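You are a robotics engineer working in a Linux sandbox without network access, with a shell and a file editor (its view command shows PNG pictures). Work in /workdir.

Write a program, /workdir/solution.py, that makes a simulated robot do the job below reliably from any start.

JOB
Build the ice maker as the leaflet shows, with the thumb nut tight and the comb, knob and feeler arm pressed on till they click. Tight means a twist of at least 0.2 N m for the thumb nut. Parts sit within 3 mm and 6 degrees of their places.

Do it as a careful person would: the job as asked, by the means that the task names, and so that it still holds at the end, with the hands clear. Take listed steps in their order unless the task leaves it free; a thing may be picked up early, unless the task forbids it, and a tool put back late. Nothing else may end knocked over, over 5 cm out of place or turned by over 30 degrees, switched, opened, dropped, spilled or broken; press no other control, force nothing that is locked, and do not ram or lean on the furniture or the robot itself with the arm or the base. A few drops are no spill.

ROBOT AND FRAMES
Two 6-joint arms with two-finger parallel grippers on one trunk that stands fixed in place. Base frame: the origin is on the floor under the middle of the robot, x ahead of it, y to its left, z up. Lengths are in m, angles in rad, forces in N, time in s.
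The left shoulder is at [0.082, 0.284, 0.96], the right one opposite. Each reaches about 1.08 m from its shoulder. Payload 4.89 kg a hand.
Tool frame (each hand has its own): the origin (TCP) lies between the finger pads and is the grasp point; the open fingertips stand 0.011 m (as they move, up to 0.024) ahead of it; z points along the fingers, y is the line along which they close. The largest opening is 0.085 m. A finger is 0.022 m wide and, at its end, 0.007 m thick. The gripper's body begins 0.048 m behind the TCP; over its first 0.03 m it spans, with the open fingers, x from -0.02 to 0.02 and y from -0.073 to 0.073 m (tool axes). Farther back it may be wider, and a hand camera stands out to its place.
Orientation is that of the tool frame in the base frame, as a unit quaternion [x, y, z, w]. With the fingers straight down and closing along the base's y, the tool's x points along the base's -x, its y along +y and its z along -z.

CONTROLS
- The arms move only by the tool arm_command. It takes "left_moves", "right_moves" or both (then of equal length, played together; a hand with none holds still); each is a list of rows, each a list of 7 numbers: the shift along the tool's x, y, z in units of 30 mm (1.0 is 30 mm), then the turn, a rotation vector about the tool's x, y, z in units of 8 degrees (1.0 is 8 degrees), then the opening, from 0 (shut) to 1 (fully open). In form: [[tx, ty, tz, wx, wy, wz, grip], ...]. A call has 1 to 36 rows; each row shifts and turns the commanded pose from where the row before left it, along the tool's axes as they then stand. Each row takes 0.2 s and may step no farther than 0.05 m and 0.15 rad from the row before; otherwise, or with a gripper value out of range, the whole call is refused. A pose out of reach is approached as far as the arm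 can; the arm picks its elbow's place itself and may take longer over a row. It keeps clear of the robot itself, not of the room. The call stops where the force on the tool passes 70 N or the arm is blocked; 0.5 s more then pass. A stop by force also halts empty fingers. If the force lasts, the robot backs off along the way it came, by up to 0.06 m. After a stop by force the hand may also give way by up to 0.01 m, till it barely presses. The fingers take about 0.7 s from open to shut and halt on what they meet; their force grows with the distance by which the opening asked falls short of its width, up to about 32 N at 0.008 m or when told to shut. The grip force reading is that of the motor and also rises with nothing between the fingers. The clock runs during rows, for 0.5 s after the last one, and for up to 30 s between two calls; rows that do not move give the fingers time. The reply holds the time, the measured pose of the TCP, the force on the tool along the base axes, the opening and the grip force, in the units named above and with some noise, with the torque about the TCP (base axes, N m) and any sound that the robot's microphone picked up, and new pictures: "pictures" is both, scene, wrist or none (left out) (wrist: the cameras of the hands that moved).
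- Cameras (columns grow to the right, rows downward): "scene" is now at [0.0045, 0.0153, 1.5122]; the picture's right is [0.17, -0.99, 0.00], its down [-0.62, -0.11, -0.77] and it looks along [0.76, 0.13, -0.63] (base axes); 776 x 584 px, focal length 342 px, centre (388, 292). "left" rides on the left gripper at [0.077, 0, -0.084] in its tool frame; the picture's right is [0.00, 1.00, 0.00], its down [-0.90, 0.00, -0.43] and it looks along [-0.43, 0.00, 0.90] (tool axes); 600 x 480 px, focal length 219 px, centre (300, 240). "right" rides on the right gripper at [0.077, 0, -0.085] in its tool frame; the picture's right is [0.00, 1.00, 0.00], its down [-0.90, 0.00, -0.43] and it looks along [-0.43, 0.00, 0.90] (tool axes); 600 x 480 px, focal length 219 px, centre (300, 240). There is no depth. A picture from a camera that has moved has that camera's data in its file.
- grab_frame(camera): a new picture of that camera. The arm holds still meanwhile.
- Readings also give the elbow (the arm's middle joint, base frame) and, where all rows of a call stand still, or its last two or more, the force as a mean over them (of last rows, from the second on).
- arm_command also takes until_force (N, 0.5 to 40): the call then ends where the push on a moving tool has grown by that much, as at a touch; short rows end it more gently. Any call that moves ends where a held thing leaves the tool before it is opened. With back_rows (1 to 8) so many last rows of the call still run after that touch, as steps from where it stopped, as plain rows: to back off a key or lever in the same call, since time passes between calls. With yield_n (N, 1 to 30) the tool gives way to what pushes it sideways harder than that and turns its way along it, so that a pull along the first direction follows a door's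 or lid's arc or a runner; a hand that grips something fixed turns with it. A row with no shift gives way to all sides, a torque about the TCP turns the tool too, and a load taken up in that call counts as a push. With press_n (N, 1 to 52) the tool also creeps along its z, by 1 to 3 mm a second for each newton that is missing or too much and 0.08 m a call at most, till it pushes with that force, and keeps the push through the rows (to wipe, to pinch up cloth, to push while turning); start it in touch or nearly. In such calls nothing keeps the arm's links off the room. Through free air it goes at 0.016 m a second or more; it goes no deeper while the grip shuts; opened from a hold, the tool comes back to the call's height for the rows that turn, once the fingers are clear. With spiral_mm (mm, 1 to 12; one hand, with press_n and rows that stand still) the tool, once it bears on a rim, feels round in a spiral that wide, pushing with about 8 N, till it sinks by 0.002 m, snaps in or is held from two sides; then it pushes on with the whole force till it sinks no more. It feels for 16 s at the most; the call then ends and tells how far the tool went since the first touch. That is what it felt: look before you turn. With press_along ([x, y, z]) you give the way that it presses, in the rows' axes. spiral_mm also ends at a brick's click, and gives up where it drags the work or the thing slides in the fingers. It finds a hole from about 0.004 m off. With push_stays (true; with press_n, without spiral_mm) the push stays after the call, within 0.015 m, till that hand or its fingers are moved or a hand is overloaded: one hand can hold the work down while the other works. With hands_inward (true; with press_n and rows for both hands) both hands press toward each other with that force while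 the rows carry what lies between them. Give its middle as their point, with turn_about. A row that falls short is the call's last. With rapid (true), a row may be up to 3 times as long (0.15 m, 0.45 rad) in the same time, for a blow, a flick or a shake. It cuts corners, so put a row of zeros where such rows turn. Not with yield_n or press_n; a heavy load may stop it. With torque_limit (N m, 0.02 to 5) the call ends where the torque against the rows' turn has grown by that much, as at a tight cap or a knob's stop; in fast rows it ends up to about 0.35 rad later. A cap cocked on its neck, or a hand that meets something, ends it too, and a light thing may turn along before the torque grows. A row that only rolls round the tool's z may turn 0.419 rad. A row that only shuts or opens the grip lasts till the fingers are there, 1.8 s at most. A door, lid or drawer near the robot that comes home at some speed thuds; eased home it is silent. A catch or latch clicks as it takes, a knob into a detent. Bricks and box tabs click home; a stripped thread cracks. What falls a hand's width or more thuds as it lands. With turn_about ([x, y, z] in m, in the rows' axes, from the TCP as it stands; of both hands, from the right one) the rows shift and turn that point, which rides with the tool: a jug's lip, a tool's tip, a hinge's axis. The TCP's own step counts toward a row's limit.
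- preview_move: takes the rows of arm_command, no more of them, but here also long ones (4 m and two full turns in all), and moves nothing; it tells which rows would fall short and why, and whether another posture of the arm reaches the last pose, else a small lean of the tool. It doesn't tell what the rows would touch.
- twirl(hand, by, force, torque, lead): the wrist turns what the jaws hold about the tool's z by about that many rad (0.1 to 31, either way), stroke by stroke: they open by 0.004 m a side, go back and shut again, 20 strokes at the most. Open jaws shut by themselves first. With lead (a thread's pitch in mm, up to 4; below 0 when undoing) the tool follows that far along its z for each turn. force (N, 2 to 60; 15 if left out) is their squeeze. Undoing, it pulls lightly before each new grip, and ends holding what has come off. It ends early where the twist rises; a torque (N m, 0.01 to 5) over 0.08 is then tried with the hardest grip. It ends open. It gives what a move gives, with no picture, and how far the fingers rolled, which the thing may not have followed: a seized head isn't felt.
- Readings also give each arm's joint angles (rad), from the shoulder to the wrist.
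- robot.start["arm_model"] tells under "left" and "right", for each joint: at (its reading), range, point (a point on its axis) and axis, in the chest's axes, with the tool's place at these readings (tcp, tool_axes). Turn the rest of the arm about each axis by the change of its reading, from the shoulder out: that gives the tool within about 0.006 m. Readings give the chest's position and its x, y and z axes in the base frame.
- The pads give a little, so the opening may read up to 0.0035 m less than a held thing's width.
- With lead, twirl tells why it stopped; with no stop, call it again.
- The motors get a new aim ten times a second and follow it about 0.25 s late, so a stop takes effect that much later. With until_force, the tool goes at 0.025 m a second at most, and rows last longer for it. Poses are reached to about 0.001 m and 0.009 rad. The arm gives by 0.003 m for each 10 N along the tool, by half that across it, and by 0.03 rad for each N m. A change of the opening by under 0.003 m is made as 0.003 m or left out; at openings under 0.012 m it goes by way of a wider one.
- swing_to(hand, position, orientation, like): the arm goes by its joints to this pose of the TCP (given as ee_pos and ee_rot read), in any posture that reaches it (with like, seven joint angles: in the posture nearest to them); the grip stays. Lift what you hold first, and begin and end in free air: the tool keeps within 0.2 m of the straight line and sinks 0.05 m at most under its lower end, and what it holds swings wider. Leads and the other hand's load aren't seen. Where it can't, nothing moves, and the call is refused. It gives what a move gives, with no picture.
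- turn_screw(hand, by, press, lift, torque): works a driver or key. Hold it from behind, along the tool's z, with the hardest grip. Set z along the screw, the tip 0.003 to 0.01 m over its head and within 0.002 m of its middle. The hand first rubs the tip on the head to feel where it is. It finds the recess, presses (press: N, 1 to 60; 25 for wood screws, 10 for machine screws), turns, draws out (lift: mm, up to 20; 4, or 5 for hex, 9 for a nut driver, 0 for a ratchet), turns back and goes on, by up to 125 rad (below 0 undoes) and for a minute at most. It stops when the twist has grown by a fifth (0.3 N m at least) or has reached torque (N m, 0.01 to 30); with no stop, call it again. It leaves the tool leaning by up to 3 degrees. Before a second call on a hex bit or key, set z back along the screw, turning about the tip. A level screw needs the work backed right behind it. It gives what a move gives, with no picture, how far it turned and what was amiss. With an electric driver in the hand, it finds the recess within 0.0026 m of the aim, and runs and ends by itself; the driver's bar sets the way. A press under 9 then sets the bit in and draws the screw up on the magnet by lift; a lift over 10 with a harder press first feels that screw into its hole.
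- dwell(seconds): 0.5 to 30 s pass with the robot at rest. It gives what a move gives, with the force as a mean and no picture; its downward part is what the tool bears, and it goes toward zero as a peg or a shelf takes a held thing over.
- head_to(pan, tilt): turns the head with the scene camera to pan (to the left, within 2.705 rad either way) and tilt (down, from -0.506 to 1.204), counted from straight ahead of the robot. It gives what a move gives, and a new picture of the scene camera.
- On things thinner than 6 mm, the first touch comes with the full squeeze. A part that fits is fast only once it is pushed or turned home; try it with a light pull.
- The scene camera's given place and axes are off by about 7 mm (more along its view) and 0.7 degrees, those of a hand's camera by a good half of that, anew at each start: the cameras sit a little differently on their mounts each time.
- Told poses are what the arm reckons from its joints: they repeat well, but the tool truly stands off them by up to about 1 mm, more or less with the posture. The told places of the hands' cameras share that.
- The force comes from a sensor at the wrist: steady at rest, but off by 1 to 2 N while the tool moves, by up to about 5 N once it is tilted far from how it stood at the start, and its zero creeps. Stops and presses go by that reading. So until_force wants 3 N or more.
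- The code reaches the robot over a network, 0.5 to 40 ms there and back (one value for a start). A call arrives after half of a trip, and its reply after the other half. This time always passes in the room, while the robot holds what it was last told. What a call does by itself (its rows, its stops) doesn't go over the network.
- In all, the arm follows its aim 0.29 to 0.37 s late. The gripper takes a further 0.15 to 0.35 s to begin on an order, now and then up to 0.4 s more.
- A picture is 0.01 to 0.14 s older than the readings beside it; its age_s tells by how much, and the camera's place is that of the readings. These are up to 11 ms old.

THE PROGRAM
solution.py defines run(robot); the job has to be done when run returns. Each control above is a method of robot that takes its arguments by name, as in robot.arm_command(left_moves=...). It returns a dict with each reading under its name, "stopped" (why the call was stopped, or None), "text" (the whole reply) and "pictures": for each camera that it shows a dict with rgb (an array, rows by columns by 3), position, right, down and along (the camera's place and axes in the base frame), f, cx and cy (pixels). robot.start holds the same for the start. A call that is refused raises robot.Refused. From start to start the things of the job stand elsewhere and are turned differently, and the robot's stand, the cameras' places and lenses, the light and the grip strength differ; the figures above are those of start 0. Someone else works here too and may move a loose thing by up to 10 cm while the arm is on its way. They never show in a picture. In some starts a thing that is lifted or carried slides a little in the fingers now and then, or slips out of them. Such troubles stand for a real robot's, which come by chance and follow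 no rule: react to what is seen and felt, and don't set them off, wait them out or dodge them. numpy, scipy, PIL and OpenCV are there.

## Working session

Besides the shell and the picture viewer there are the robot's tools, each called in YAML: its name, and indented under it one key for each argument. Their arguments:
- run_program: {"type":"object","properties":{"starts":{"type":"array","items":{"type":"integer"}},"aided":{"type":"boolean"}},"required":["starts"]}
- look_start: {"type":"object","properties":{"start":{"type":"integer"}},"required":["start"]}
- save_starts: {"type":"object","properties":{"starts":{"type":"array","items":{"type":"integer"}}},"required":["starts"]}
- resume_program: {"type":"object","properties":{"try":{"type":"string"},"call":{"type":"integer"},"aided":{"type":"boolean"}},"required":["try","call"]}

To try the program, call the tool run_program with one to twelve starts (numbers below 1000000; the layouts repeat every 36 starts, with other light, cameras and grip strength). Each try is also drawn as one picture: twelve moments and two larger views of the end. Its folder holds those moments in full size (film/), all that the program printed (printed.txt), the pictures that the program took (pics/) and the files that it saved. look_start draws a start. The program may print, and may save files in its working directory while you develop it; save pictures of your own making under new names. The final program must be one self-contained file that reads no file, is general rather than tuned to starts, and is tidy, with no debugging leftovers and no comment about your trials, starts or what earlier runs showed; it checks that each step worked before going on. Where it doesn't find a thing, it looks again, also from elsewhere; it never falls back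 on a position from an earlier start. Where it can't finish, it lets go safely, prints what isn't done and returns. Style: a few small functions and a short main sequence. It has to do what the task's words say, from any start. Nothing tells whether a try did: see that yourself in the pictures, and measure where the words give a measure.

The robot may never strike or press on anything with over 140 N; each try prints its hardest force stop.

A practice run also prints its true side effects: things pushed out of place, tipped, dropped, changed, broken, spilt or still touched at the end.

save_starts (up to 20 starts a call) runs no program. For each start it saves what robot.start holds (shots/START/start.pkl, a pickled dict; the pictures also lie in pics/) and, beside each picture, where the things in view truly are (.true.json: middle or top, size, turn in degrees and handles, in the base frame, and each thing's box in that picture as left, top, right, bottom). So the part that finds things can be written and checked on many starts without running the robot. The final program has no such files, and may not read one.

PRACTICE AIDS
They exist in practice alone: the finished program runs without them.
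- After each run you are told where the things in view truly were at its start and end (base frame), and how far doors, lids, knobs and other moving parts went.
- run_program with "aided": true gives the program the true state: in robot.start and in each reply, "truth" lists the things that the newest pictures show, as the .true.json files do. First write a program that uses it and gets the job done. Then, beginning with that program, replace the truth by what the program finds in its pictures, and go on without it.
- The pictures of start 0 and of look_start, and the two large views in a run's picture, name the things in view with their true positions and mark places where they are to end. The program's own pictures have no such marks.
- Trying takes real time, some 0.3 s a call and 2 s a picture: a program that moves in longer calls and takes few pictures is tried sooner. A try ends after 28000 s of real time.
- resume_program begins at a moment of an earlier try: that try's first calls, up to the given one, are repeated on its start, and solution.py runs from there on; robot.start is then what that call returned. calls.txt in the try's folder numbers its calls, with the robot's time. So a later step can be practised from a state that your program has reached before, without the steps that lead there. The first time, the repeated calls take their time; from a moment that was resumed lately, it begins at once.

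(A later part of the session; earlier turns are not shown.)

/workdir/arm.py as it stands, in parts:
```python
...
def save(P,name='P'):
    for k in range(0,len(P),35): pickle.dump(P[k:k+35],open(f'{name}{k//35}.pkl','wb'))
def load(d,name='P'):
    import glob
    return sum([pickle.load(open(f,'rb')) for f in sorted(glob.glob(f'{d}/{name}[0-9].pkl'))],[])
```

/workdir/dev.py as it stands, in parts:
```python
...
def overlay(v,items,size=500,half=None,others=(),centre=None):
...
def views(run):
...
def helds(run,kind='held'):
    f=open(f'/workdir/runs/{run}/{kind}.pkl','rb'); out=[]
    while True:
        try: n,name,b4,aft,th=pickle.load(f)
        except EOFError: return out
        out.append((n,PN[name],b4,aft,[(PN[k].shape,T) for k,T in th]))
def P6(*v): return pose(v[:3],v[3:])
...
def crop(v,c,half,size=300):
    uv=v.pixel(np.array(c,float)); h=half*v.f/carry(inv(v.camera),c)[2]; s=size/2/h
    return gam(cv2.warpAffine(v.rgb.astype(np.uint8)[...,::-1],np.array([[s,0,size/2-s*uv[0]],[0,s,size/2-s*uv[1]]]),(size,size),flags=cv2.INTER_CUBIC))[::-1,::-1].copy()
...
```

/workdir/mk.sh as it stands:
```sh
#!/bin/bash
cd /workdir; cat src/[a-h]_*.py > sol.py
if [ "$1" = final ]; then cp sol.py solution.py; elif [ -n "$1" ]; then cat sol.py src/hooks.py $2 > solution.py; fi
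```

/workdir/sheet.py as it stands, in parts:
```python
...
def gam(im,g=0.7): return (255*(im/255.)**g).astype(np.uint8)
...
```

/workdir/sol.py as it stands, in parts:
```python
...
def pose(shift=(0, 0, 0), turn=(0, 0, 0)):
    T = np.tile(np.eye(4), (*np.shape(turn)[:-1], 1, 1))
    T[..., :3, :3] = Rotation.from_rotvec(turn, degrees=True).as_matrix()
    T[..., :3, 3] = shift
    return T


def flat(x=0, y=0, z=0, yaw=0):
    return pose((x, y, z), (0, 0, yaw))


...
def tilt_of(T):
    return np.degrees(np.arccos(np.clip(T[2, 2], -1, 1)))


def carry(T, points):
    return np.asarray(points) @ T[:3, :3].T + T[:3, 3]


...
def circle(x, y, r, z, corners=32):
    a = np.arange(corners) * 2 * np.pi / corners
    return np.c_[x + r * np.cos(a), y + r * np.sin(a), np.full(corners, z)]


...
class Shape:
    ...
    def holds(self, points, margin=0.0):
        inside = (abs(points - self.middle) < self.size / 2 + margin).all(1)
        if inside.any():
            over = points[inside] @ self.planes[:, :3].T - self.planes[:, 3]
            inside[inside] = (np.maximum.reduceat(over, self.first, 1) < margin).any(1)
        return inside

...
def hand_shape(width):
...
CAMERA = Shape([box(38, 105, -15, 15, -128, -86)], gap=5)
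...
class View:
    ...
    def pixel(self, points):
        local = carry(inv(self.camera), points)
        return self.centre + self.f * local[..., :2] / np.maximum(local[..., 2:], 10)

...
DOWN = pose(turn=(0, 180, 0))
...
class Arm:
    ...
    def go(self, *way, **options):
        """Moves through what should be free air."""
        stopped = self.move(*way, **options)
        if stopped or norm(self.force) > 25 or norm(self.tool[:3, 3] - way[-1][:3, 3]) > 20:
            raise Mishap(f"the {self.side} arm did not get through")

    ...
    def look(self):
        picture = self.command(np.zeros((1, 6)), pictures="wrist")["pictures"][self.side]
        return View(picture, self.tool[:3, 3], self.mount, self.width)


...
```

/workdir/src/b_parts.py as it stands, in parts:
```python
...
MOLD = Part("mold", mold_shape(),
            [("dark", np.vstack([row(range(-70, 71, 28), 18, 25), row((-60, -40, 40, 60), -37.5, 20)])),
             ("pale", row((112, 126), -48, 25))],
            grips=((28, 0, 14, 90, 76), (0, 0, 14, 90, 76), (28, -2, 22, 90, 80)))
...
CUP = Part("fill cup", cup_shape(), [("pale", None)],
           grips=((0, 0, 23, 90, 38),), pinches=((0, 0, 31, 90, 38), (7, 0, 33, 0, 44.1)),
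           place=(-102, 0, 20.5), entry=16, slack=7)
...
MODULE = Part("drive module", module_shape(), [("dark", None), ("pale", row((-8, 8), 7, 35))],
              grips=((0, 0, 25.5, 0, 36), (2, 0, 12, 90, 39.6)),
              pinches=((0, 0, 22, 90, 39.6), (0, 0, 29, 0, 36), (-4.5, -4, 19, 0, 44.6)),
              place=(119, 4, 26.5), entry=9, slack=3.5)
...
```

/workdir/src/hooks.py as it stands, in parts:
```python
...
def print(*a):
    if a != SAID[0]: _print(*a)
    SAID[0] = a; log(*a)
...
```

```bash
cd /workdir; grep -A14 "==pick 170" runs/033_start27/log.txt | cut -c1-200 | tail -6;  grep -A16 "==pick 198" runs/033_start27/log.txt | cut -c1-200 | tail -4; ./lg 033_start27 190 | grep -A200 "DROP drive" | grep -v "enough\|free_hands\| sight\|in_seat" | head -90
```

```text
    175 l 574.1 [832.1 260.5 940.8] [  39.3   -8.7 -102.3] w51.9/0 F [ 0.2 -0.2 -0.1] T [0.08, 0.02, 0.06]  
    176 l 577.0 [836.1 276.4 921.1] [  38.8   -8.6 -102.3] w51.9/0 F [-0.3 -0.2  0. ] T [0.1, -0.01, 0.04] stopped in row 12 (left hand): the force on the tool changed by as much as was asked; the com
Trouble: the fill cup could not be gripped properly.
==free_hands 176
    177 l 578.3 [836.  276.4 921.1] [  38.9   -8.4 -102.3] w60.1/0 F [ 0.  -0.3 -1. ] T [0.18, 0.0, 0.07]  
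    178 l 581.3 [ 815.8  184.2 1033.8] [  38.8   -8.5 -102.3] w60.1/0 F [-0.5 -0.5 -1.4] T [0.23, -0.08, 0.0]  
    207 l 702.7 [837.1 281.9 921.1] [  39.    -8.4 -101.8] w51.9/0 F [-0.3  0.1 -0.2] T [0.09, -0.06, 0.02] stopped in row 12 (left hand): the force on the tool changed by as much as was asked; the co
Trouble: the fill cup could not be gripped properly.
==free_hands 207
    208 l 704.2 [836.9 281.6 921. ] [  39.    -8.  -102.1] w60.1/0 F [-0.3 -0.2 -0.8] T [0.15, -0.05, 0.03]  
DROP drive module [746.02 -37.86 985.3   -0.23  -0.04 -29.59]
Trouble: the drive module has slipped out of the fingers.
==hunt 389 drive module [746.02 -37.86 985.3   -0.23  -0.04 -29.59]
 detect drive module 14 (array([ 894.16, -140.01,  904.63,   23.44, -114.63, -114.53]), 90)
 detect drive module 13 (array([ 894.1 , -140.  ,  904.5 ,   22.13, -115.43, -115.34]), 90)
  TRUTH drive module [0.888, -0.115, 0.905] tilt 90 | found (array([ 889., -115.,  904.]), 90)
==put_in 407 drive module
==shift 407 drive module [785.15 134.27 885.06  -0.06  -0.02 -90.1 ]
==pick 407 drive module ('left', 265, array([ -4.5 ,   4.04,  28.58, 104.09, 104.09, -37.89]))
Trouble: the left arm did not get through.
Trouble: the left arm did not get through.
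==put_in 419 drive module
==shift 419 drive module [785.15 134.27 885.06  -0.06  -0.02 -90.1 ]
==pick 419 drive module ('left', 265, array([ -4.5 ,   4.04,  28.58, 104.09, 104.09, -37.89]))
Trouble: the drive module could not be gripped properly.
==hunt 429 drive module [ 892.92 -140.96  904.44   22.79 -115.03 -114.89]
 detect drive module 16 (array([ 893.87, -139.68,  904.71,   22.72, -115.06, -115.01]), 90)
 detect drive module 12 (array([ 894.19, -139.67,  904.53,   22.4 , -115.24, -115.17]), 90)
  TRUTH drive module [0.888, -0.115, 0.905] tilt 90 | found (array([ 889., -115.,  905.]), 90)
==put_in 448 drive module
==shift 448 drive module [785.15 134.27 885.06  -0.06  -0.02 -90.1 ]
==pick 448 drive module ('left', 297, array([ -4.5 ,   7.1 ,  26.01, 104.09, 104.09, -37.89]))
Trouble: the drive module could not be gripped properly.
==hunt 464 drive module [ 892.72 -141.26  904.5    22.29 -115.32 -115.23]
 detect drive module 14 (array([ 893.89, -139.74,  904.59,   22.8 , -114.99, -114.98]), 90)
 detect drive module 15 (array([ 894.08, -139.83,  904.51,   22.53, -115.17, -115.13]), 90)
  TRUTH drive module [0.888, -0.115, 0.905] tilt 90 | found (array([ 889., -115.,  905.]), 90)
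==put_in 483 drive module
==shift 483 drive module [785.15 134.27 885.06  -0.06  -0.02 -90.1 ]
==pick 483 drive module ('left', 325, array([ -4.5 ,   6.61,  31.65, 104.09, 104.09, -37.89]))
Trouble: the drive module could not be gripped properly.
==put_in 505 head cover
==pick 505 head cover ('right', 0, array([  -0.  ,   -0.  ,   42.91, -127.28,  127.28,    0.  ]))
DROP head cover [776.23 -58.96 984.7    0.11  -0.09 -85.76]
Trouble: the head cover has slipped out of the fingers.
==hunt 520 head cover [776.23 -58.96 984.7    0.11  -0.09 -85.76]
 detect head cover 1 (array([733.55, -70.93, 936.69, -48.39, -96.16, -79.78]), 95)
 detect head cover 6 (array([727.46, -31.03, 933.46,  59.26, -82.03,  98.02]), 85)
  TRUTH head cover [0.73, -0.051, 0.935] tilt 95 | found (array([731., -51., 935.]), 85)
==put_in 538 head cover
==shift 538 head cover [785.15 134.27 885.06  -0.06  -0.02 -90.1 ]
==pick 538 head cover ('left', 402, array([  29.85,   27.04,   20.2 ,   37.89, -104.09, -104.09]))
==set_down 546 left [760.15 -80.18 937.   -69.52 -68.91  68.91]
 held head cover 0.9 d [ 0.14 -0.01  0.39 -0.28  0.19  0.25] [ 759.85  -79.88 1067.61  -69.91  -68.65   69.06]
Trouble: the left arm did not get through.
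==set_down 551 left [760.13 -80.64 938.1  -71.39 -68.74  67.59]
 held head cover 0.9 d [ 0.09  0.02  0.15 -0.1   0.11  0.09] [ 765.39  -76.64 1053.72  -69.24  -68.21   68.57]
 lowered head cover 6.58 [-0.91 -6.58  0.15 -0.63  0.28  0.19]
==put_in 565 head cover
==shift 565 head cover [785.15 134.27 885.06  -0.06  -0.02 -90.1 ]
==pick 565 head cover ('right', 265, array([ -0.  , -43.36,  29.01, -97.52, -97.52, -45.48]))
==set_down 573 right [ 740.   -100.    885.      0.      0.    -31.82]
Trouble: the head cover has slipped out of the fingers.
==hunt 578 head cover [ 760.59  -80.96 1061.57  -70.74  -69.71   68.11]
 detect head cover 11 (array([711.79, -86.59, 937.27, -71.18,  66.13, -66.26]), 90)
 detect head cover 8 (array([711.77, -86.49, 937.24,  67.34,  72.16,  72.14]), 90)
  TRUTH head cover [0.731, -0.085, 0.937] tilt 90 | found (array([732., -85., 937.]), 90)
==put_in 596 head cover
==shift 596 head cover [785.15 134.27 885.06  -0.06  -0.02 -90.1 ]
==pick 596 head cover ('right', 265, array([  0.  ,  45.91,  22.  ,  69.28,  69.28, -69.28]))
==set_down 609 right [758.66 -87.6  937.02  57.36 -85.23 -85.3 ]
 held head cover 0.79 d [-0.37 -0.01  0.39 -0.04 -0.09  0.08] [ 757.56  -88.43 1036.54   56.94  -85.7   -85.21]
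 lowered head cover 0.12 [-0.05  0.12 -0.17  0.16 -0.3  -0.19]
==shift 616 head cover [785.15 134.27 885.06  -0.06  -0.02 -90.1 ]
==pick 616 head cover ('right', 265, array([  0.  ,  43.36,  29.01,  97.52, -97.52,  45.48]))
==set_down 623 right [ 740.   -100.    885.      0.      0.    157.84]
 held head cover 0.87 d [-0.01 -0.09 -0.55  0.22  0.06 -0.24] [ 740.07 -100.32 1015.46   -0.73    0.01  158.43]
 lowered head cover -0.03 [-0.17  0.26 -0.03 -0.23  0.13 -0.18]
==pick 634 head cover ('right', 0, array([  -0.  ,   -0.  ,   42.91, -127.28,  127.28,    0.  ]))
==insert 642 right
 held head cover 0.85 d [ 0.2   0.02 -0.05  0.05 -0.05  0.03] [785.26  18.13 984.45  -0.15  -0.28 -90.04]
 detect mold 1 (array([804.31, 105.2 , 884.94,   0.06,   0.06, -92.2 ]), 0)
 held head cover 0.86 d [ 0.05 -0.02  0.    0.05 -0.12  0.05] [799.28 -10.56 985.25   0.17   0.03 -92.45]
 held head cover 0.87 d [ 0.    0.    0.03  0.03 -0.03 -0.01] [799.59 -10.77 973.62   0.17  -0.03 -92.4 ]
 lowered head cover -0.22 [-0.55  0.4  -0.22  0.36  0.16 -0.16]
==put_in 657 thumb nut
Trouble: the mold is out of reach.
==put_in 659 thumb nut
Trouble: the mold is out of reach.
==put_in 661 thumb nut
Trouble: the mold is out of reach.
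==put_in 663 thumb nut
Trouble: the mold is out of reach.
==put_in 665 thumb nut
Trouble: the mold is out of reach.
==put_in 667 thumb nut
Trouble: the mold is out of reach.
==put_in 669 thumb nut
Trouble: the mold is out of reach.
==put_in 671 thumb nut
```

```bash
cd /workdir; L=runs/033_start27/log.txt; grep -A26 "==pick 407" $L | cut -c1-230; echo; grep -A16 "==pick 419" $L | cut -c1-230 | tail -6; echo; grep -A26 "==set_down 546" $L | cut -c1-200; grep -A10 "==set_down 573" $L | cut -c1-230
```

```text
==pick 407 drive module ('left', 265, array([ -4.5 ,   4.04,  28.58, 104.09, 104.09, -37.89]))
    408 r 1328.4 [ 517.6 -478.5 1077.7] [ 0.3 -0.2 -0.1] w85.1/0 F [ 0.4  1.  -0.2] T [-0.16, 0.08, 0.0]  
    409 l 1333.8 [ 832.6   23.2 1028.6] [-46.3 -18.3 111.7] w84.7/0 F [ 2.1  0.8 -0.2] T [-0.17, 0.19, -0.27]  
    410 l 1334.7 [ 833.5   24.1 1029. ] [-46.3 -18.5 111.7] w84.7/0 F [1.8 0.8 0.2] T [-0.12, 0.2, -0.24]  
  view 99
 sight drive module 0.54 d [ 1.3  -0.01 -1.02  0.01 -0.68 -0.  ] [ 893.27 -141.43  904.49   21.5  -115.84 -115.73]
    411 l 1336.3 [875.6 -84.6 940.6] [-44.8 -17.1 110.8] w52.8/0 F [ 0.1  6.5 18.1] T [1.1, 0.96, -0.3]  
    412 l 1337.2 [875.6 -84.7 940.6] [-44.9 -17.  110.8] w52.8/0 F [-1.9  8.2 18.8] T [1.16, 0.95, -0.24]  
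  view 100
 sight drive module 0.45 d [ 0.1  -0.    0.29  0.01  1.09  0.  ] [ 893.07 -141.2   904.48   22.51 -115.2  -115.09]
    413 l 1338.2 [876.5 -84.  940.5] [-44.8 -17.5 111.5] w52.8/0 F [-0.6 15.5 35.5] T [2.27, 1.68, -0.7]  
Trouble: the left arm did not get through.
==free_hands 413
    414 l 1339.7 [876.5 -84.2 940.9] [-45.  -17.7 111.5] w60.7/0 F [ 0.8 14.5 35. ] T [2.23, 1.72, -0.77]  
    415 l 1342.5 [ 837.2    7.  1003.9] [-48.2 -19.8 112.5] w60.7/0 F [ 1.8  0.9 -0.1] T [-0.15, 0.18, -0.25]  
Trouble: the left arm did not get through.
==free_hands 415
    416 l 1343.6 [ 837.1    7.  1004.1] [-48.2 -19.8 112.5] w68.9/0 F [1.6 0.6 0. ] T [-0.1, 0.16, -0.22]  
    417 l 1345.1 [ 825.1   37.6 1030. ] [-48.1 -19.9 112.5] w68.9/0 F [1.8 0.7 0.3] T [-0.1, 0.18, -0.25]  
    418 l 1346.4 [ 825.2   37.6 1030.4] [-48.2 -19.8 112.5] w84.7/0 F [1.8 0.4 0.1] T [-0.08, 0.18, -0.24]  
    419 r 1347.3 [ 518.1 -478.5 1077.5] [ 0.2 -0.1 -0.2] w85.1/0 F [ 0.   0.5 -0.2] T [-0.06, 0.0, 0.01]  
==put_in 419 drive module
==shift 419 drive module [785.15 134.27 885.06  -0.06  -0.02 -90.1 ]
==pick 419 drive module ('left', 265, array([ -4.5 ,   4.04,  28.58, 104.09, 104.09, -37.89]))
    420 l 1349.1 [ 831.5   21.4 1030.3] [-46.3 -18.7 111.8] w84.7/0 F [1.8 0.6 0.2] T [-0.12, 0.2, -0.21]  
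    421 l 1350.0 [ 831.2   21.8 1030.6] [-46.4 -18.7 111.8] w84.7/0 F [1.8 0.7 0.3] T [-0.11, 0.21, -0.22]  
  view 101

Trouble: the drive module could not be gripped properly.
==free_hands 425
    426 l 1356.1 [877.  -89.9 929.4] [-46.3 -19.5 112.5] w60.7/0 F [1.6 0.5 0.2] T [-0.08, 0.17, -0.22]  
    427 l 1359.0 [ 829.5   21.5 1030.5] [-46.4 -19.6 112.6] w60.7/0 F [ 1.7 -0.2  0.3] T [-0.01, 0.19, -0.22]  
    428 l 1360.3 [ 829.5   21.4 1030.7] [-46.4 -19.6 112.6] w85.1/0 F [ 1.5 -0.1  0.2] T [-0.03, 0.16, -0.19]  
    429 r 1361.3 [ 518.1 -478.5 1077.5] [ 0.2 -0.1 -0.2] w85.1/0 F [ 0.3  0.3 -0.5] T [-0.05, 0.05, 0.01]  

==set_down 546 left [760.15 -80.18 937.   -69.52 -68.91  68.91]
    547 l 1784.4 [ 732.3  -50.7 1041.9] [-35.1   3.2  48.2] w40.5/43 F [ 2.4  0.  -0.8] T [-0.05, 0.29, -0.2]  
    548 l 1786.6 [ 739.9  -49.9 1041.1] [-39.9   0.1  89.7] w40.5/43 F [ 2.8  0.1 -0.7] T [-0.05, 0.34, -0.28]  
    549 l 1787.5 [ 739.9  -49.9 1041.1] [-39.8   0.2  89.7] w40.5/44 F [ 2.9  0.  -0.7] T [-0.04, 0.35, -0.28]  
  view 129
 held head cover 0.9 d [ 0.14 -0.01  0.39 -0.28  0.19  0.25] [ 759.85  -79.88 1067.61  -69.91  -68.65   69.06]
    550 l 1790.2 [740.  -53.1 925. ] [-39.9  -0.4  88.9] w40.5/43 F [ 2.2 -8.3 15.7] T [-0.13, 0.01, -0.43]  
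    551 l 1791.2 [739.9 -53.2 924.5] [-39.8  -0.8  89. ] w40.5/43 F [  2.2 -14.1  26. ] T [-0.15, -0.2, -0.55]  
Trouble: the left arm did not get through.
==free_hands 551
==set_down 551 left [760.13 -80.64 938.1  -71.39 -68.74  67.59]
    552 l 1792.9 [ 745.5  -46.1 1027.9] [-39.1   0.8  89.6] w40.5/43 F [ 1.9 -0.1 -1. ] T [-0.1, 0.24, -0.15]  
    553 l 1793.8 [ 745.4  -46.1 1027.8] [-39.1   0.8  89.6] w40.5/44 F [ 1.7 -0.2 -0.9] T [-0.07, 0.23, -0.15]  
  view 130
 held head cover 0.9 d [ 0.09  0.02  0.15 -0.1   0.11  0.09] [ 765.39  -76.64 1053.72  -69.24  -68.21   68.57]
    554 l 1796.4 [741.1 -50.9 919.5] [-40.   -0.4  88.2] w40.5/43 F [ 1.9 -3.3  4. ] T [0.01, 0.19, -0.26]  
    555 l 1797.3 [741.4 -51.3 918.7] [-39.6  -0.4  88.1] w40.5/44 F [ 2.4 -3.8  6.4] T [0.02, 0.15, -0.28]  
    556 l 1798.3 [741.3 -51.1 918.6] [-39.7  -0.3  87.9] w40.5/43 F [ 2.9 -7.2  7.8] T [0.04, 0.13, -0.36]  
    557 l 1799.2 [741.2 -51.  918.5] [-39.7  -0.4  87.8] w40.5/43 F [ 2.7 -7.7  9.3] T [0.01, 0.08, -0.35]  
    558 l 1800.1 [741.3 -51.  918.6] [-40.1  -0.3  87.9] w40.5/43 F [ 2.1 -7.8 11.6] T [0.01, 0.01, -0.35]  
    559 l 1801.0 [741.1 -50.4 918.7] [-39.8  -0.3  88.1] w40.5/43 F [ 2.  -8.7 13. ] T [0.04, 0.01, -0.38]  
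    560 l 1802.0 [741.2 -50.2 918.6] [-39.9  -0.3  88. ] w40.5/43 F [-1.1 -9.1 15. ] T [0.01, -0.01, -0.37]  
    561 l 1803.4 [741.5 -51.  917.5] [-40.   -0.6  87.7] w40.5/43 F [ 2.2 -1.4  1. ] T [-0.05, 0.23, -0.22] stopped in row 5 (left hand): the force on the tool changed by as much as was asked; the com
 lowered head cover 6.58 [-0.91 -6.58  0.15 -0.63  0.28  0.19]
    562 l 1804.8 [741.3 -50.5 917.7] [-40.   -0.6  87.7] w49.3/0 F [ 1.5 -2.2  1. ] T [-0.07, 0.25, -0.26]  
    563 l 1807.7 [ 740.8   46.9 1033.8] [-40.   -0.6  87.7] w49.3/0 F [ 2.1  0.  -0.4] T [-0.09, 0.27, -0.22]  
    564 l 1809.2 [ 740.6   46.9 1032.8] [-40.   -0.6  87.7] w85.1/0 F [ 1.8 -0.2 -0.3] T [-0.06, 0.23, -0.19]  
==set_down 573 right [ 740.   -100.    885.      0.      0.    -31.82]
    574 r 1831.7 [ 730.6  -80.5 1105.3] [ -0.6 -41.2  -0.7] w0.0/31 F [-2.8 -1.8 -0.3] T [0.14, -0.29, 0.16] stopped in row 4 (right hand): the held thing left the tool; the commanded pose is now the measured one 
Trouble: the head cover has slipped out of the fingers.
==free_hands 574
    575 l 1832.6 [ 519.4  479.4 1080.7] [-0.2  0.2  0.3] w85.1/0 F [ 1.7 -0.5 -0.5] T [0.08, 0.25, 0.01]  
    576 r 1833.9 [ 730.7  -80.4 1105.3] [ -0.6 -41.2  -0.7] w7.9/0 F [-2.7 -1.8 -0.6] T [0.15, -0.31, 0.18]  
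    577 r 1835.1 [ 730.8  -80.4 1105.3] [ -0.6 -41.2  -0.7] w7.9/0 F [-2.8 -1.9 -0.6] T [0.17, -0.31, 0.19]  
    578 r 1837.0 [ 730.8  -80.4 1105.3] [ -0.6 -41.2  -0.7] w85.1/0 F [-2.8 -1.7 -0.4] T [0.13, -0.31, 0.17]  
==hunt 578 head cover [ 760.59  -80.96 1061.57  -70.74  -69.71   68.11]
    579 r 1839.3 [ 778.   -81.  1034.9] [-0.2 -0.1 -0.1] w85.1/0 F [-0.8  0.5 -0.5] T [-0.08, -0.11, 0.01]  
    580 r 1840.2 [ 777.9  -80.2 1035.5] [0.2 0.3 0.3] w85.1/0 F [ 0.2  0.7 -0.5] T [-0.1, 0.03, 0.01]  
```

```bash
cd /workdir; ./lg 033_start4 170 | grep -A200 "DROP head" | grep -v "enough\|free_hands\| sight\|in_seat" | head -44;  ./lg 033_start4 170 | grep -A200 "DROP size" | grep -v "enough\|free_hands\| sight\|in_seat" | head -30
```

```text
DROP head cover [ 817.33 -149.56  985.     -0.14   -0.03  -85.41]
Trouble: the head cover has slipped out of the fingers.
==hunt 178 head cover [ 817.33 -149.56  985.     -0.14   -0.03  -85.41]
 detect head cover 16 (array([ 838.76, -149.91,  911.8 ,   84.82,  -57.88,   84.6 ]), 90)
 detect head cover 18 (array([ 838.89, -149.9 ,  911.84,   84.76,  -57.81,   84.53]), 90)
  TRUTH head cover [0.846, -0.169, 0.912] tilt 90 | found (array([ 846., -169.,  912.]), 90)
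==put_in 196 head cover
==shift 196 head cover [808.17  38.07 884.58  -0.03  -0.04 -89.86]
==pick 196 head cover ('left', 265, array([ 30.03,  53.42,  20.2 , -45.48, -97.52,  97.52]))
==set_down 204 left [ 844.7  -179.59  937.     14.21 -120.12 -120.12]
 held head cover 0.9 d [ 0.06 -0.03  0.13  0.08 -0.24 -0.05] [ 844.69 -179.59 1067.03   14.05 -119.79 -120.2 ]
 lowered head cover -0.21 [-0.15 -0.21 -0.27  0.07  0.01 -0.11]
==shift 213 head cover [808.17  38.07 884.58  -0.03  -0.04 -89.86]
==pick 213 head cover ('right', 265, array([  0.  ,  43.36,  29.01,  97.52, -97.52,  45.48]))
==set_down 223 right [ 820.  -180.   885.     0.     0.    73.5]
 held head cover 0.59 d [-0.02 -0.04 -0.16  0.16 -0.37 -0.24] [ 819.85 -180.89 1015.14    0.12    0.54   73.87]
 lowered head cover 0.37 [-0.12  0.16  0.37 -0.17  0.17 -0.29]
==pick 236 head cover ('right', 0, array([  -0.  ,   -0.  ,   42.91, -127.28,  127.28,    0.  ]))
 detect head cover 1 (array([ 819.09, -179.87,  884.95,   -0.07,   -0.05,   73.78]), 0)
 detect head cover 2 (array([ 819.32, -179.69,  884.69,    0.01,   -0.03, -106.89]), 0)
==insert 246 right
 held head cover 0.65 d [-0.07 -0.07 -0.08 -0.   -0.24 -0.  ] [809.06 -77.38 984.68   0.11  -0.34 -89.89]
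 held head cover 0.64 d [-0.02 -0.02  0.01  0.02 -0.03 -0.01] [808.53 -78.54 972.98  -0.29  -0.03 -89.86]
 lowered head cover 56.14 [-0.26 -0.4  56.14 -0.05 -0.2  -0.08]
 held head cover 0.65 d [-0.   -0.01  0.01  0.01 -0.06 -0.01] [808.11 -77.95 967.37  -0.2   -0.14 -89.85]
 held head cover 0.64 d [ 0.01  0.02 -0.03  0.02 -0.2   0.03] [806.91 -79.49 980.3   -0.7    0.04 -89.28]
 held head cover 0.64 d [-0.01 -0.02 -0.02  0.02 -0.02  0.01] [809.16 -78.15 973.52   0.14   0.13 -89.83]
 lowered head cover 56.17 [-0.26 -0.23 56.17  0.1   0.18 -0.1 ]
 held head cover 0.64 d [-0.01 -0.01  0.05  0.01 -0.06 -0.01] [808.25 -77.96 967.37   0.24   0.01 -89.83]
 held head cover 0.63 d [ 0.07 -0.02 -0.01 -0.   -0.47  0.05] [808.04 -80.4  980.49  -0.79   0.2  -89.11]
 held head cover 0.64 d [ 0.02 -0.   -0.01  0.01  0.05  0.01] [808.15 -78.3  973.39   0.15  -0.14 -89.65]
 lowered head cover 55.73 [-0.5   0.31 55.73  0.55  0.07  0.12]
 held head cover 0.63 d [-0.02 -0.01  0.04  0.   -0.01 -0.02] [808.23 -77.93 967.25   0.09  -0.12 -89.64]
 held head cover 0.61 d [-0.14  0.03 -0.26  0.   -0.95 -0.01] [807.82 -79.04 980.62  -0.4   -0.34 -89.1 ]
 held head cover 0.6 d [-0.01  0.   -0.02  0.01 -0.01 -0.01] [808.51 -77.78 973.93   0.17  -0.18 -90.03]
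 lowered head cover 56.15 [ 0.35  0.44 56.15  0.37  0.04  0.16]
 held head cover 0.63 d [ 0.01  0.   -0.05  0.01 -0.05 -0.  ] [808.27 -78.54 967.79  -0.12  -0.01 -89.69]
Trouble: the head cover does not go in.
==set_down 286 right [ 800.   -180.    885.      0.      0.    -89.67]
 held head cover 0.63 d [ 0.01  0.01 -0.03  0.02 -0.29  0.03] [ 799.21 -180.69  981.23   -0.56    0.07  -89.76]
 lowered head cover 0.23 [ 0.33  0.04  0.23  0.05 -0.23  0.32]
==put_in 293 head cover
==pick 293 head cover ('right', 0, array([  -0.  ,   -0.  ,   42.91, -127.28,  127.28,    0.  ]))
 detect head cover 3 (array([ 800.02, -180.26,  884.75,   -0.03,    0.04,  -89.22]), 0)
DROP size knob [797.86 -74.38 985.    -0.11  -0.33  22.78]
Trouble: the size knob has slipped out of the fingers.
==hunt 1005 size knob [797.86 -74.38 985.    -0.11  -0.33  22.78]
 detect size knob 57 (array([746.67, -97.73, 896.03,  75.46, -58.62, -58.62]), 90)
 detect size knob 39 (array([ 732.66, -101.12,  896.05,   62.56,   79.23,   79.96]), 90)
  TRUTH size knob [0.74, -0.099, 0.896] tilt 90 | found (array([740., -99., 896.]), 90)
==put_in 1023 size knob
==shift 1023 size knob [820.98  42.71 884.82  -0.08  -0.   -97.25]
==pick 1023 size knob ('right', 265, array([  0.  ,  14.61,   4.5 ,  69.28,  69.28, -69.28]))
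==set_down 1031 right [ 716.06 -126.32  896.1    31.88  109.22  109.63]
 held size knob 0.34 d [-0.02  0.03  0.24  0.    0.05 -0.01] [ 715.79 -126.17  995.08   32.09  109.01  109.65]
 lowered size knob -0.63 [-0.64 -0.63 -0.29 -0.28  0.08 -0.45]
==shift 1041 size knob [820.98  42.71 884.82  -0.08  -0.   -97.25]
==pick 1041 size knob ('right', 325, array([  0.  ,  17.48,  16.36,  83.74,  83.74, -58.63]))
==set_down 1050 right [ 698.52 -122.37  889.16    8.28   28.36  146.34]
 held size knob 0.61 d [-0.59  0.03  0.84 -0.   -0.15  0.  ] [ 699.1  -121.36 1019.3     8.15   28.23  146.77]
 lowered size knob -0.85 [ 0.01 -0.37 -0.76 -0.23  0.09 -0.14]
==pick 1056 size knob ('right', 0, array([  0.  ,   0.  ,  27.11, 173.87,  46.59,  -0.  ]))
==insert 1064 right
 held size knob 0.52 d [-0.31 -0.01  0.79 -0.   -0.06  0.  ] [798.77 -74.05 983.81   0.41   0.79 143.24]
 held size knob 0.62 d [ 0.79 -0.02 -0.16 -0.   -0.11 -0.  ] [796.44 -74.11 967.97  -0.39  -0.23 142.33]
 lowered size knob 10.02 [ 0.27  0.35 10.02 -0.29  0.16  0.09]
 held size knob 0.6 d [-0.44 -0.01 -0.31 -0.   -0.05 -0.  ] [797.77 -74.76 961.69  -0.4   -0.25 142.84]
 held size knob 0.54 d [-0.17 -0.   -0.19 -0.01 -0.03  0.  ] [798.04 -75.83 981.48  -0.22   0.84 143.97]
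 held size knob 0.6 d [-0.2  -0.    0.71 -0.   -0.05 -0.  ] [797.81 -74.3  966.46   0.05   0.12 142.8 ]
 lowered size knob 9.77 [-0.17  0.12  9.77  0.05  0.    0.11]
 held size knob 0.61 d [-0.03 -0.01 -0.24 -0.   -0.04  0.  ] [797.94 -74.41 961.21   0.01   0.11 142.81]
 held size knob 0.51 d [-0.01 -0.03 -0.2  -0.   -0.01  0.  ] [798.65 -74.65 980.31  -0.03   0.11 141.92]
 held size knob 0.56 d [ 0.4  -0.01 -0.26 -0.01 -0.06 -0.  ] [797.37 -74.8  968.27  -0.1    0.1  142.42]
 lowered size knob 10.38 [-0.2  -0.62 10.38 -0.04  0.33  0.12]
```

```bash
cd /workdir; grep -A12 "==pick 419" runs/033_start27/log.txt | cut -c1-200 | tail -6;  cat > t1.py <<'E'
from dev import *
run='033_start27'
V=views(run); H=helds(run,'sight')
ims=[]
T=P6(838.37,324.14,904.03,89.64,-9.46,-9.46); tool=T@P6(7.,9.64,41.09,97.52,97.52,-45.48); print('cup goal',tool[:3,3], 'stopped at 836.1 276.4 921.1')
T2=P6(892.92,-140.96,904.44,22.79,-115.03,-114.89); tool2=T2@P6(-4.5,4.04,28.58,104.09,104.09,-37.89); print('module goal',tool2[:3,3])
for n,p,b4,aft,th in H:
    if p in (CUP,MODULE) and tilt_of(aft)>80 and tilt_of(aft)<100 and len(ims)<40: ims.append((n,p,aft))
print([(n,p.name) for n,p,_ in ims])
sel=[ims[1]]+[x for x in ims if x[1] is MODULE][3:4]
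out=[]
for n,p,aft in sel: out+= [overlay(V[n],[(p.shape,aft)],450), crop(V[n],aft[:3,3],150,450)]
cv2.imwrite('t1.png',np.vstack([np.hstack(out[:2]),np.hstack(out[2:])]))
E
python t1.py
```

```text
  view 102
 sight drive module 0.58 d [ 0.31 -0.02  1.21  0.    0.15  0.  ] [ 892.92 -140.96  904.44   22.79 -115.03 -114.89]
    424 l 1353.5 [876.  -88.6 930. ] [-46.3 -19.5 112.5] w52.8/0 F [1.6 0.8 0.6] T [-0.04, 0.21, -0.21]  
    425 l 1354.8 [877.  -90.  929.4] [-46.3 -19.5 112.5] w52.8/0 F [1.8 0.4 0.1] T [-0.09, 0.19, -0.23] stopped in row 3 (left hand): the force on the tool changed by as much as was asked; the command
Trouble: the drive module could not be gripped properly.
==free_hands 425
cup goal [836.64 282.49 913.67] stopped at 836.1 276.4 921.1
module goal [ 886.17 -112.82  908.45]
[(44, 'fill cup'), (45, 'fill cup'), (52, 'fill cup'), (53, 'fill cup'), (60, 'fill cup'), (61, 'fill cup'), (68, 'fill cup'), (69, 'fill cup'), (99, 'drive module'), (100, 'drive module'), (101, 'drive module'), (102, 'drive module'), (109, 'drive module'), (110, 'drive module'), (117, 'drive module'), (118, 'drive module')]
```

View /workdir/t1.png

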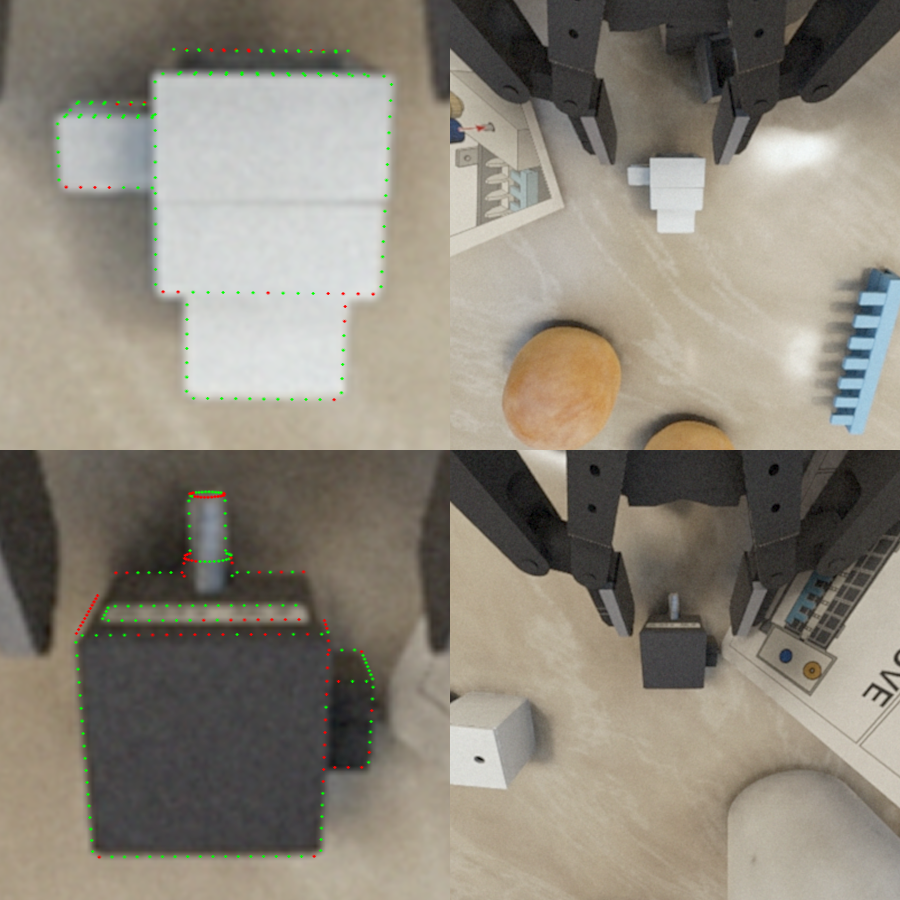

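```bash
cd /workdir; grep "stopped in row" runs/033_start27/log.txt | cut -c1-100 | sed -n '1,40p' | awk '$1>170 && $1<510'; cat > t1.py <<'E'
from dev import *
M=P6(785.61,134.09,884.9,-0.04,-0.12,-90.16)
for p,a in (((836.1,276.4,921.1),(38.8,-8.6,-102.3)),((837.1,281.9,921.1),(39,-8.4,-101.8))):
    tool=pose(p,(*a[:2],0))@flat(yaw=a[2])@DOWN
    P=carry(inv(tool)@M,MOLD.shape.points)
    for m in range(0,30,2):
        k=hand_shape(52).holds(P,m)
        if k.any(): print(m,P[k][:3].round(),carry(tool,P[k][:3]).round()); break
E
python t1.py
```

```text
    176 l 577.0 [836.1 276.4 921.1] [  38.8   -8.6 -102.3] w51.9/0 F [-0.3 -0.2  0. ] T [0.1, -0.01,
    207 l 702.7 [837.1 281.9 921.1] [  39.    -8.4 -101.8] w51.9/0 F [-0.3  0.1 -0.2] T [0.09, -0.06
    237 l 827.3 [835.8 276.7 921.3] [  39.2   -8.2 -102. ] w51.9/0 F [0.  0.2 0. ] T [0.07, 0.0, 0.0
    265 l 950.3 [837.2 286.8 921.2] [  39.1   -8.3 -102.4] w51.9/0 F [-0.1  0.7  1. ] T [-0.04, -0.0
    303 l 1001.6 [767.9 134.3 946.9] [ 0.  -0.9  0. ] w49.5/43 F [ 0.9 -0.3  1. ] T [0.1, 0.1, -0.01
    313 l 1017.0 [749.7 134.1 955.4] [-0.1 -0.1  0. ] w0.0/36 F [0.4 0.  0.6] T [0.03, 0.14, 0.0] st
    425 l 1354.8 [877.  -90.  929.4] [-46.3 -19.5 112.5] w52.8/0 F [1.8 0.4 0.1] T [-0.09, 0.19, -0.
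    460 l 1490.5 [877.2 -92.  933. ] [-46.6 -18.9 112.2] w53.2/0 F [1.7 0.8 0.2] T [-0.13, 0.18, -0.
    491 l 1620.6 [875.5 -88.2 931.5] [-46.1 -19.  112.6] w53.2/1 F [ 3.  -2.8  2.1] T [0.16, 0.33, -
6 [[-25. -25. -20.]
 [-24. -26. -19.]
 [-25. -28. -20.]] [[805. 251. 920.]
 [804. 252. 920.]
 [802. 252. 920.]]
10 [[-29. -25. -23.]
 [-28. -26. -23.]
 [-29. -28. -23.]] [[805. 251. 920.]
 [804. 252. 920.]
 [802. 252. 920.]]
```

```bash
cd /workdir; ls runs/033_start27/film; python - <<'E'
from PIL import Image
im=Image.open('runs/033_start27/film.png'); print(im.size); im.crop((0,0,1280,600)).save('t1.png')
E
```

```text
00_0s.png
01_69s.png
02_96s.png
03_195s.png
04_329s.png
05_410s.png
06_637s.png
07_818s.png
08_1200s.png
09_1712s.png
10_1899s.png
11_2209s.png
(1280, 1000)
```

```bash
cd /workdir; cat > solution.py <<'E'
def run(robot):
    r=robot.arm_command(left_moves=[[0,0,0,0,0,0,52/85]]*2,pictures='both'); print(r['left_ee_pos'],r['left_ft_force'],r['left_torque'])
    for k in range(3):
        r=robot.arm_command(left_moves=[[0,0,.05,0,0,0,52/85]]+[[0,0,0,0,0,0,52/85]]*3); print(r['left_ee_pos'],r['left_ft_force'],r['left_torque'])
    r=robot.arm_command(left_moves=[[0,0,0,0,0,0,52/85]]*2,pictures='both')
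E
```

```text
(no output)
```

resume_program:
  try: "033_start27"
  call: 176
  aided: true

```text
start 27: the program ran to its end; ended at 584 s after 5 calls; force stops 0; side effects: im mold is still touched; picture: runs/034_start27/film.png
truly, at the start (base frame, m): ejector rake middle [0.645, 0.296, 0.9], turned 80.0 degrees; fill cup middle [0.846, 0.308, 0.908], turned -175.0 degrees; mold thermostat middle [0.87, 0.173, 0.893], turned -179.0 degrees; drive module middle [0.737, -0.109, 0.91], turned 77.0 degrees; head cover middle [0.753, -0.251, 0.905], turned -75.0 degrees; stripper comb middle [0.713, 0.47, 0.893], turned -102.0 degrees; thumb nut middle [0.684, -0.07, 0.893], turned -179.0 degrees; size knob middle [0.866, -0.042, 0.892], turned -11.0 degrees; feeler arm middle [0.617, 0.058, 0.894], turned 32.0 degrees; ice mold middle [0.774, 0.12, 0.926], turned -90.0 degrees
truly, at the end (base frame, m): ejector rake middle [0.786, 0.129, 0.934], turned -90.0 degrees; fill cup middle [0.84, 0.301, 0.904], turned -12.0 degrees; drive module middle [0.737, -0.109, 0.91], turned 77.0 degrees; head cover middle [0.753, -0.251, 0.905], turned -75.0 degrees; stripper comb middle [0.713, 0.47, 0.893], turned -102.0 degrees; thumb nut middle [0.684, -0.07, 0.893], turned -179.0 degrees; size knob middle [0.866, -0.042, 0.892], turned -11.0 degrees; feeler arm middle [0.617, 0.058, 0.894], turned 32.0 degrees; ice mold middle [0.774, 0.12, 0.926], turned -90.0 degrees; bread roll middle [0.95, 0.44, 0.908]; leaflet middle [1.011, 0.092, 1.018], turned -90.0 degrees; bread roll middle [0.87, 0.56, 0.908]; start relay middle [0.943, -0.552, 1.025], turned -90.0 degrees; door switch middle [0.939, -0.554, 0.966], turned -89.0 degrees
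truly, parts that move: relay drawer slides from 0 (shut) to 110 (open) mm: 0 at the start, 0 to 0 on the way, 0 at the end; door switch drawer slides from 0 (shut) to 110 (open) mm: 0 at the start, 0 to 0 on the way, 0 at the end; union drawer slides from 0 (shut) to 110 (open) mm: 0 at the start, 0 to 0 on the way, 0 at the end; overload drawer slides from 0 (shut) to 110 (open) mm: -0 at the start, -0 to -0 on the way, -0 at the end; sandwich press switch turns from -7 (shut) to 7 (open) degrees: -7 at the start, -7 to -7 on the way, -7 at the end
[0.836, 0.2762, 0.9211] [0.0, -0.5, -0.7] [0.18, -0.01, 0.07]
[0.8359, 0.2769, 0.9207] [0.0, -1.1, 0.7] [0.03, 0.0, 0.08]
[0.8359, 0.2775, 0.9205] [0.1, -1.9, 1.9] [-0.05, 0.02, 0.09]
[0.8359, 0.2781, 0.92] [-0.4, -2.5, 2.6] [-0.09, -0.01, 0.04]
```

```bash
cd /workdir; ls runs/034_start27/pics; python - <<'E'
from PIL import Image
import glob
f=sorted(glob.glob('runs/034_start27/pics/*scene.png'))[-1]; a=Image.open(f).crop((250,130,450,280)).resize((800,600),Image.LANCZOS)
f=sorted(glob.glob('runs/034_start27/pics/*left.png'))[-1]; b=Image.open(f).rotate(180).resize((750,600))
im=Image.new('RGB',(1550,600)); im.paste(a,(0,0)); im.paste(b,(800,0)); im.save('t1.png')
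E
```

```text
208_left.json
208_left.png
208_scene.json
208_scene.png
212_left.json
212_left.png
212_scene.json
212_scene.png
```

View /workdir/t1.png

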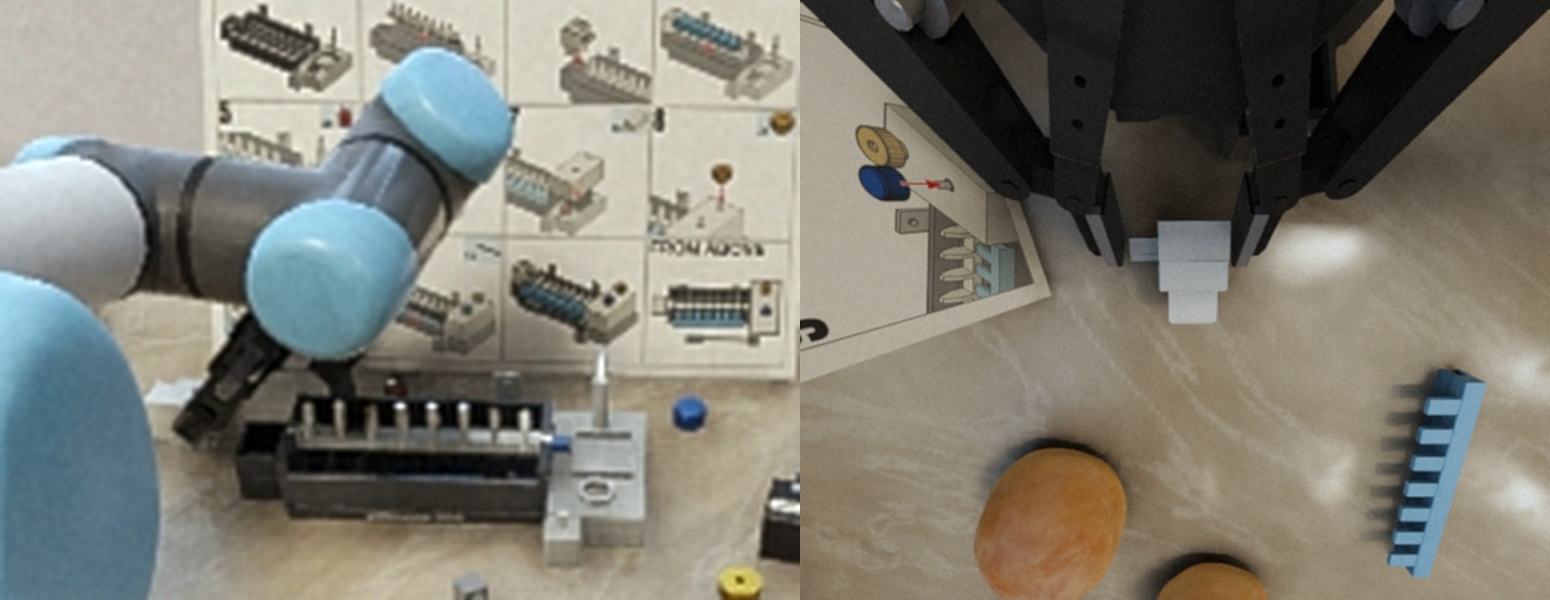

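```bash
cd /workdir; cat > r1.py <<'E'
def run(robot):
    L,R=[Arm(robot,s) for s in ('left','right')]; out=[]
    R.go(flat(480,-330,1230)@DOWN)
    L.go(flat(480,60,1150)@DOWN)
    for yaw in (0,90):
        L.go(flat(480,60,1150,yaw)@DOWN)
        R.go(pose((480,-130,1180),(65,0,0))@flat(yaw=90)@DOWN)
        v=R.look(); out.append((L.tool,v.n))
        r=robot.head_to(pan=0.1,tilt=0.6)
    pickle.dump(out,open('hand.pkl','wb'))
E
./mk.sh dev r1.py
```

```text
(no output)
```

run_program:
  starts: [0]
  aided: true

```text
start 0: the program ran to its end; ended at 17 s after 10 calls; force stops 0; side effects: none; picture: runs/035_start0/film.png
truly, at the start (base frame, m): ejector rake middle [0.716, 0.378, 0.9], turned 158.0 degrees; fill cup middle [0.636, 0.039, 0.908], turned 102.0 degrees; mold thermostat middle [0.841, 0.334, 0.893], turned 44.0 degrees; drive module middle [0.853, -0.094, 0.91], turned 21.0 degrees; head cover middle [0.782, -0.269, 0.905], turned -66.0 degrees; stripper comb middle [0.718, 0.553, 0.893], turned -129.0 degrees; thumb nut middle [0.659, -0.107, 0.893], turned 66.0 degrees; size knob middle [0.76, -0.059, 0.892], turned -51.0 degrees; feeler arm middle [0.663, 0.171, 0.894], turned -92.0 degrees
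truly, at the end (base frame, m): ejector rake middle [0.716, 0.378, 0.9], turned 158.0 degrees; fill cup middle [0.636, 0.039, 0.908], turned 102.0 degrees; mold thermostat middle [0.841, 0.334, 0.893], turned 44.0 degrees; drive module middle [0.853, -0.094, 0.91], turned 21.0 degrees; head cover middle [0.782, -0.269, 0.905], turned -66.0 degrees; stripper comb middle [0.718, 0.553, 0.893], turned -129.0 degrees; thumb nut middle [0.659, -0.107, 0.893], turned 66.0 degrees; size knob middle [0.76, -0.059, 0.892], turned -51.0 degrees; feeler arm middle [0.663, 0.171, 0.894], turned -92.0 degrees; ice mold middle [0.774, 0.121, 0.926], turned -90.0 degrees
```

```bash
cd /workdir; cat > t1.py <<'E'
from dev import *
V=views('035_start0'); H=pickle.load(open('runs/035_start0/hand.pkl','rb')); out=[]
for tool,n in H:
    v=V[n]; im=gam(cv2.resize(v.rgb.astype(np.uint8)[...,::-1],None,fx=2.5,fy=2.5,interpolation=cv2.INTER_CUBIC)).copy()
    for sh,c in ((hand_shape(85),(0,255,0)),(CAMERA,(0,0,255))):
        for q in v.pixel(carry(tool,sh.points)): cv2.circle(im,tuple(((q+.5)*2.5).round().astype(int).tolist()),1,c,-1)
    out.append(im[::-1,::-1][:900,350:1150])
cv2.imwrite('t1.png',np.hstack(out))
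E
python t1.py
```

```text
(no output)
```

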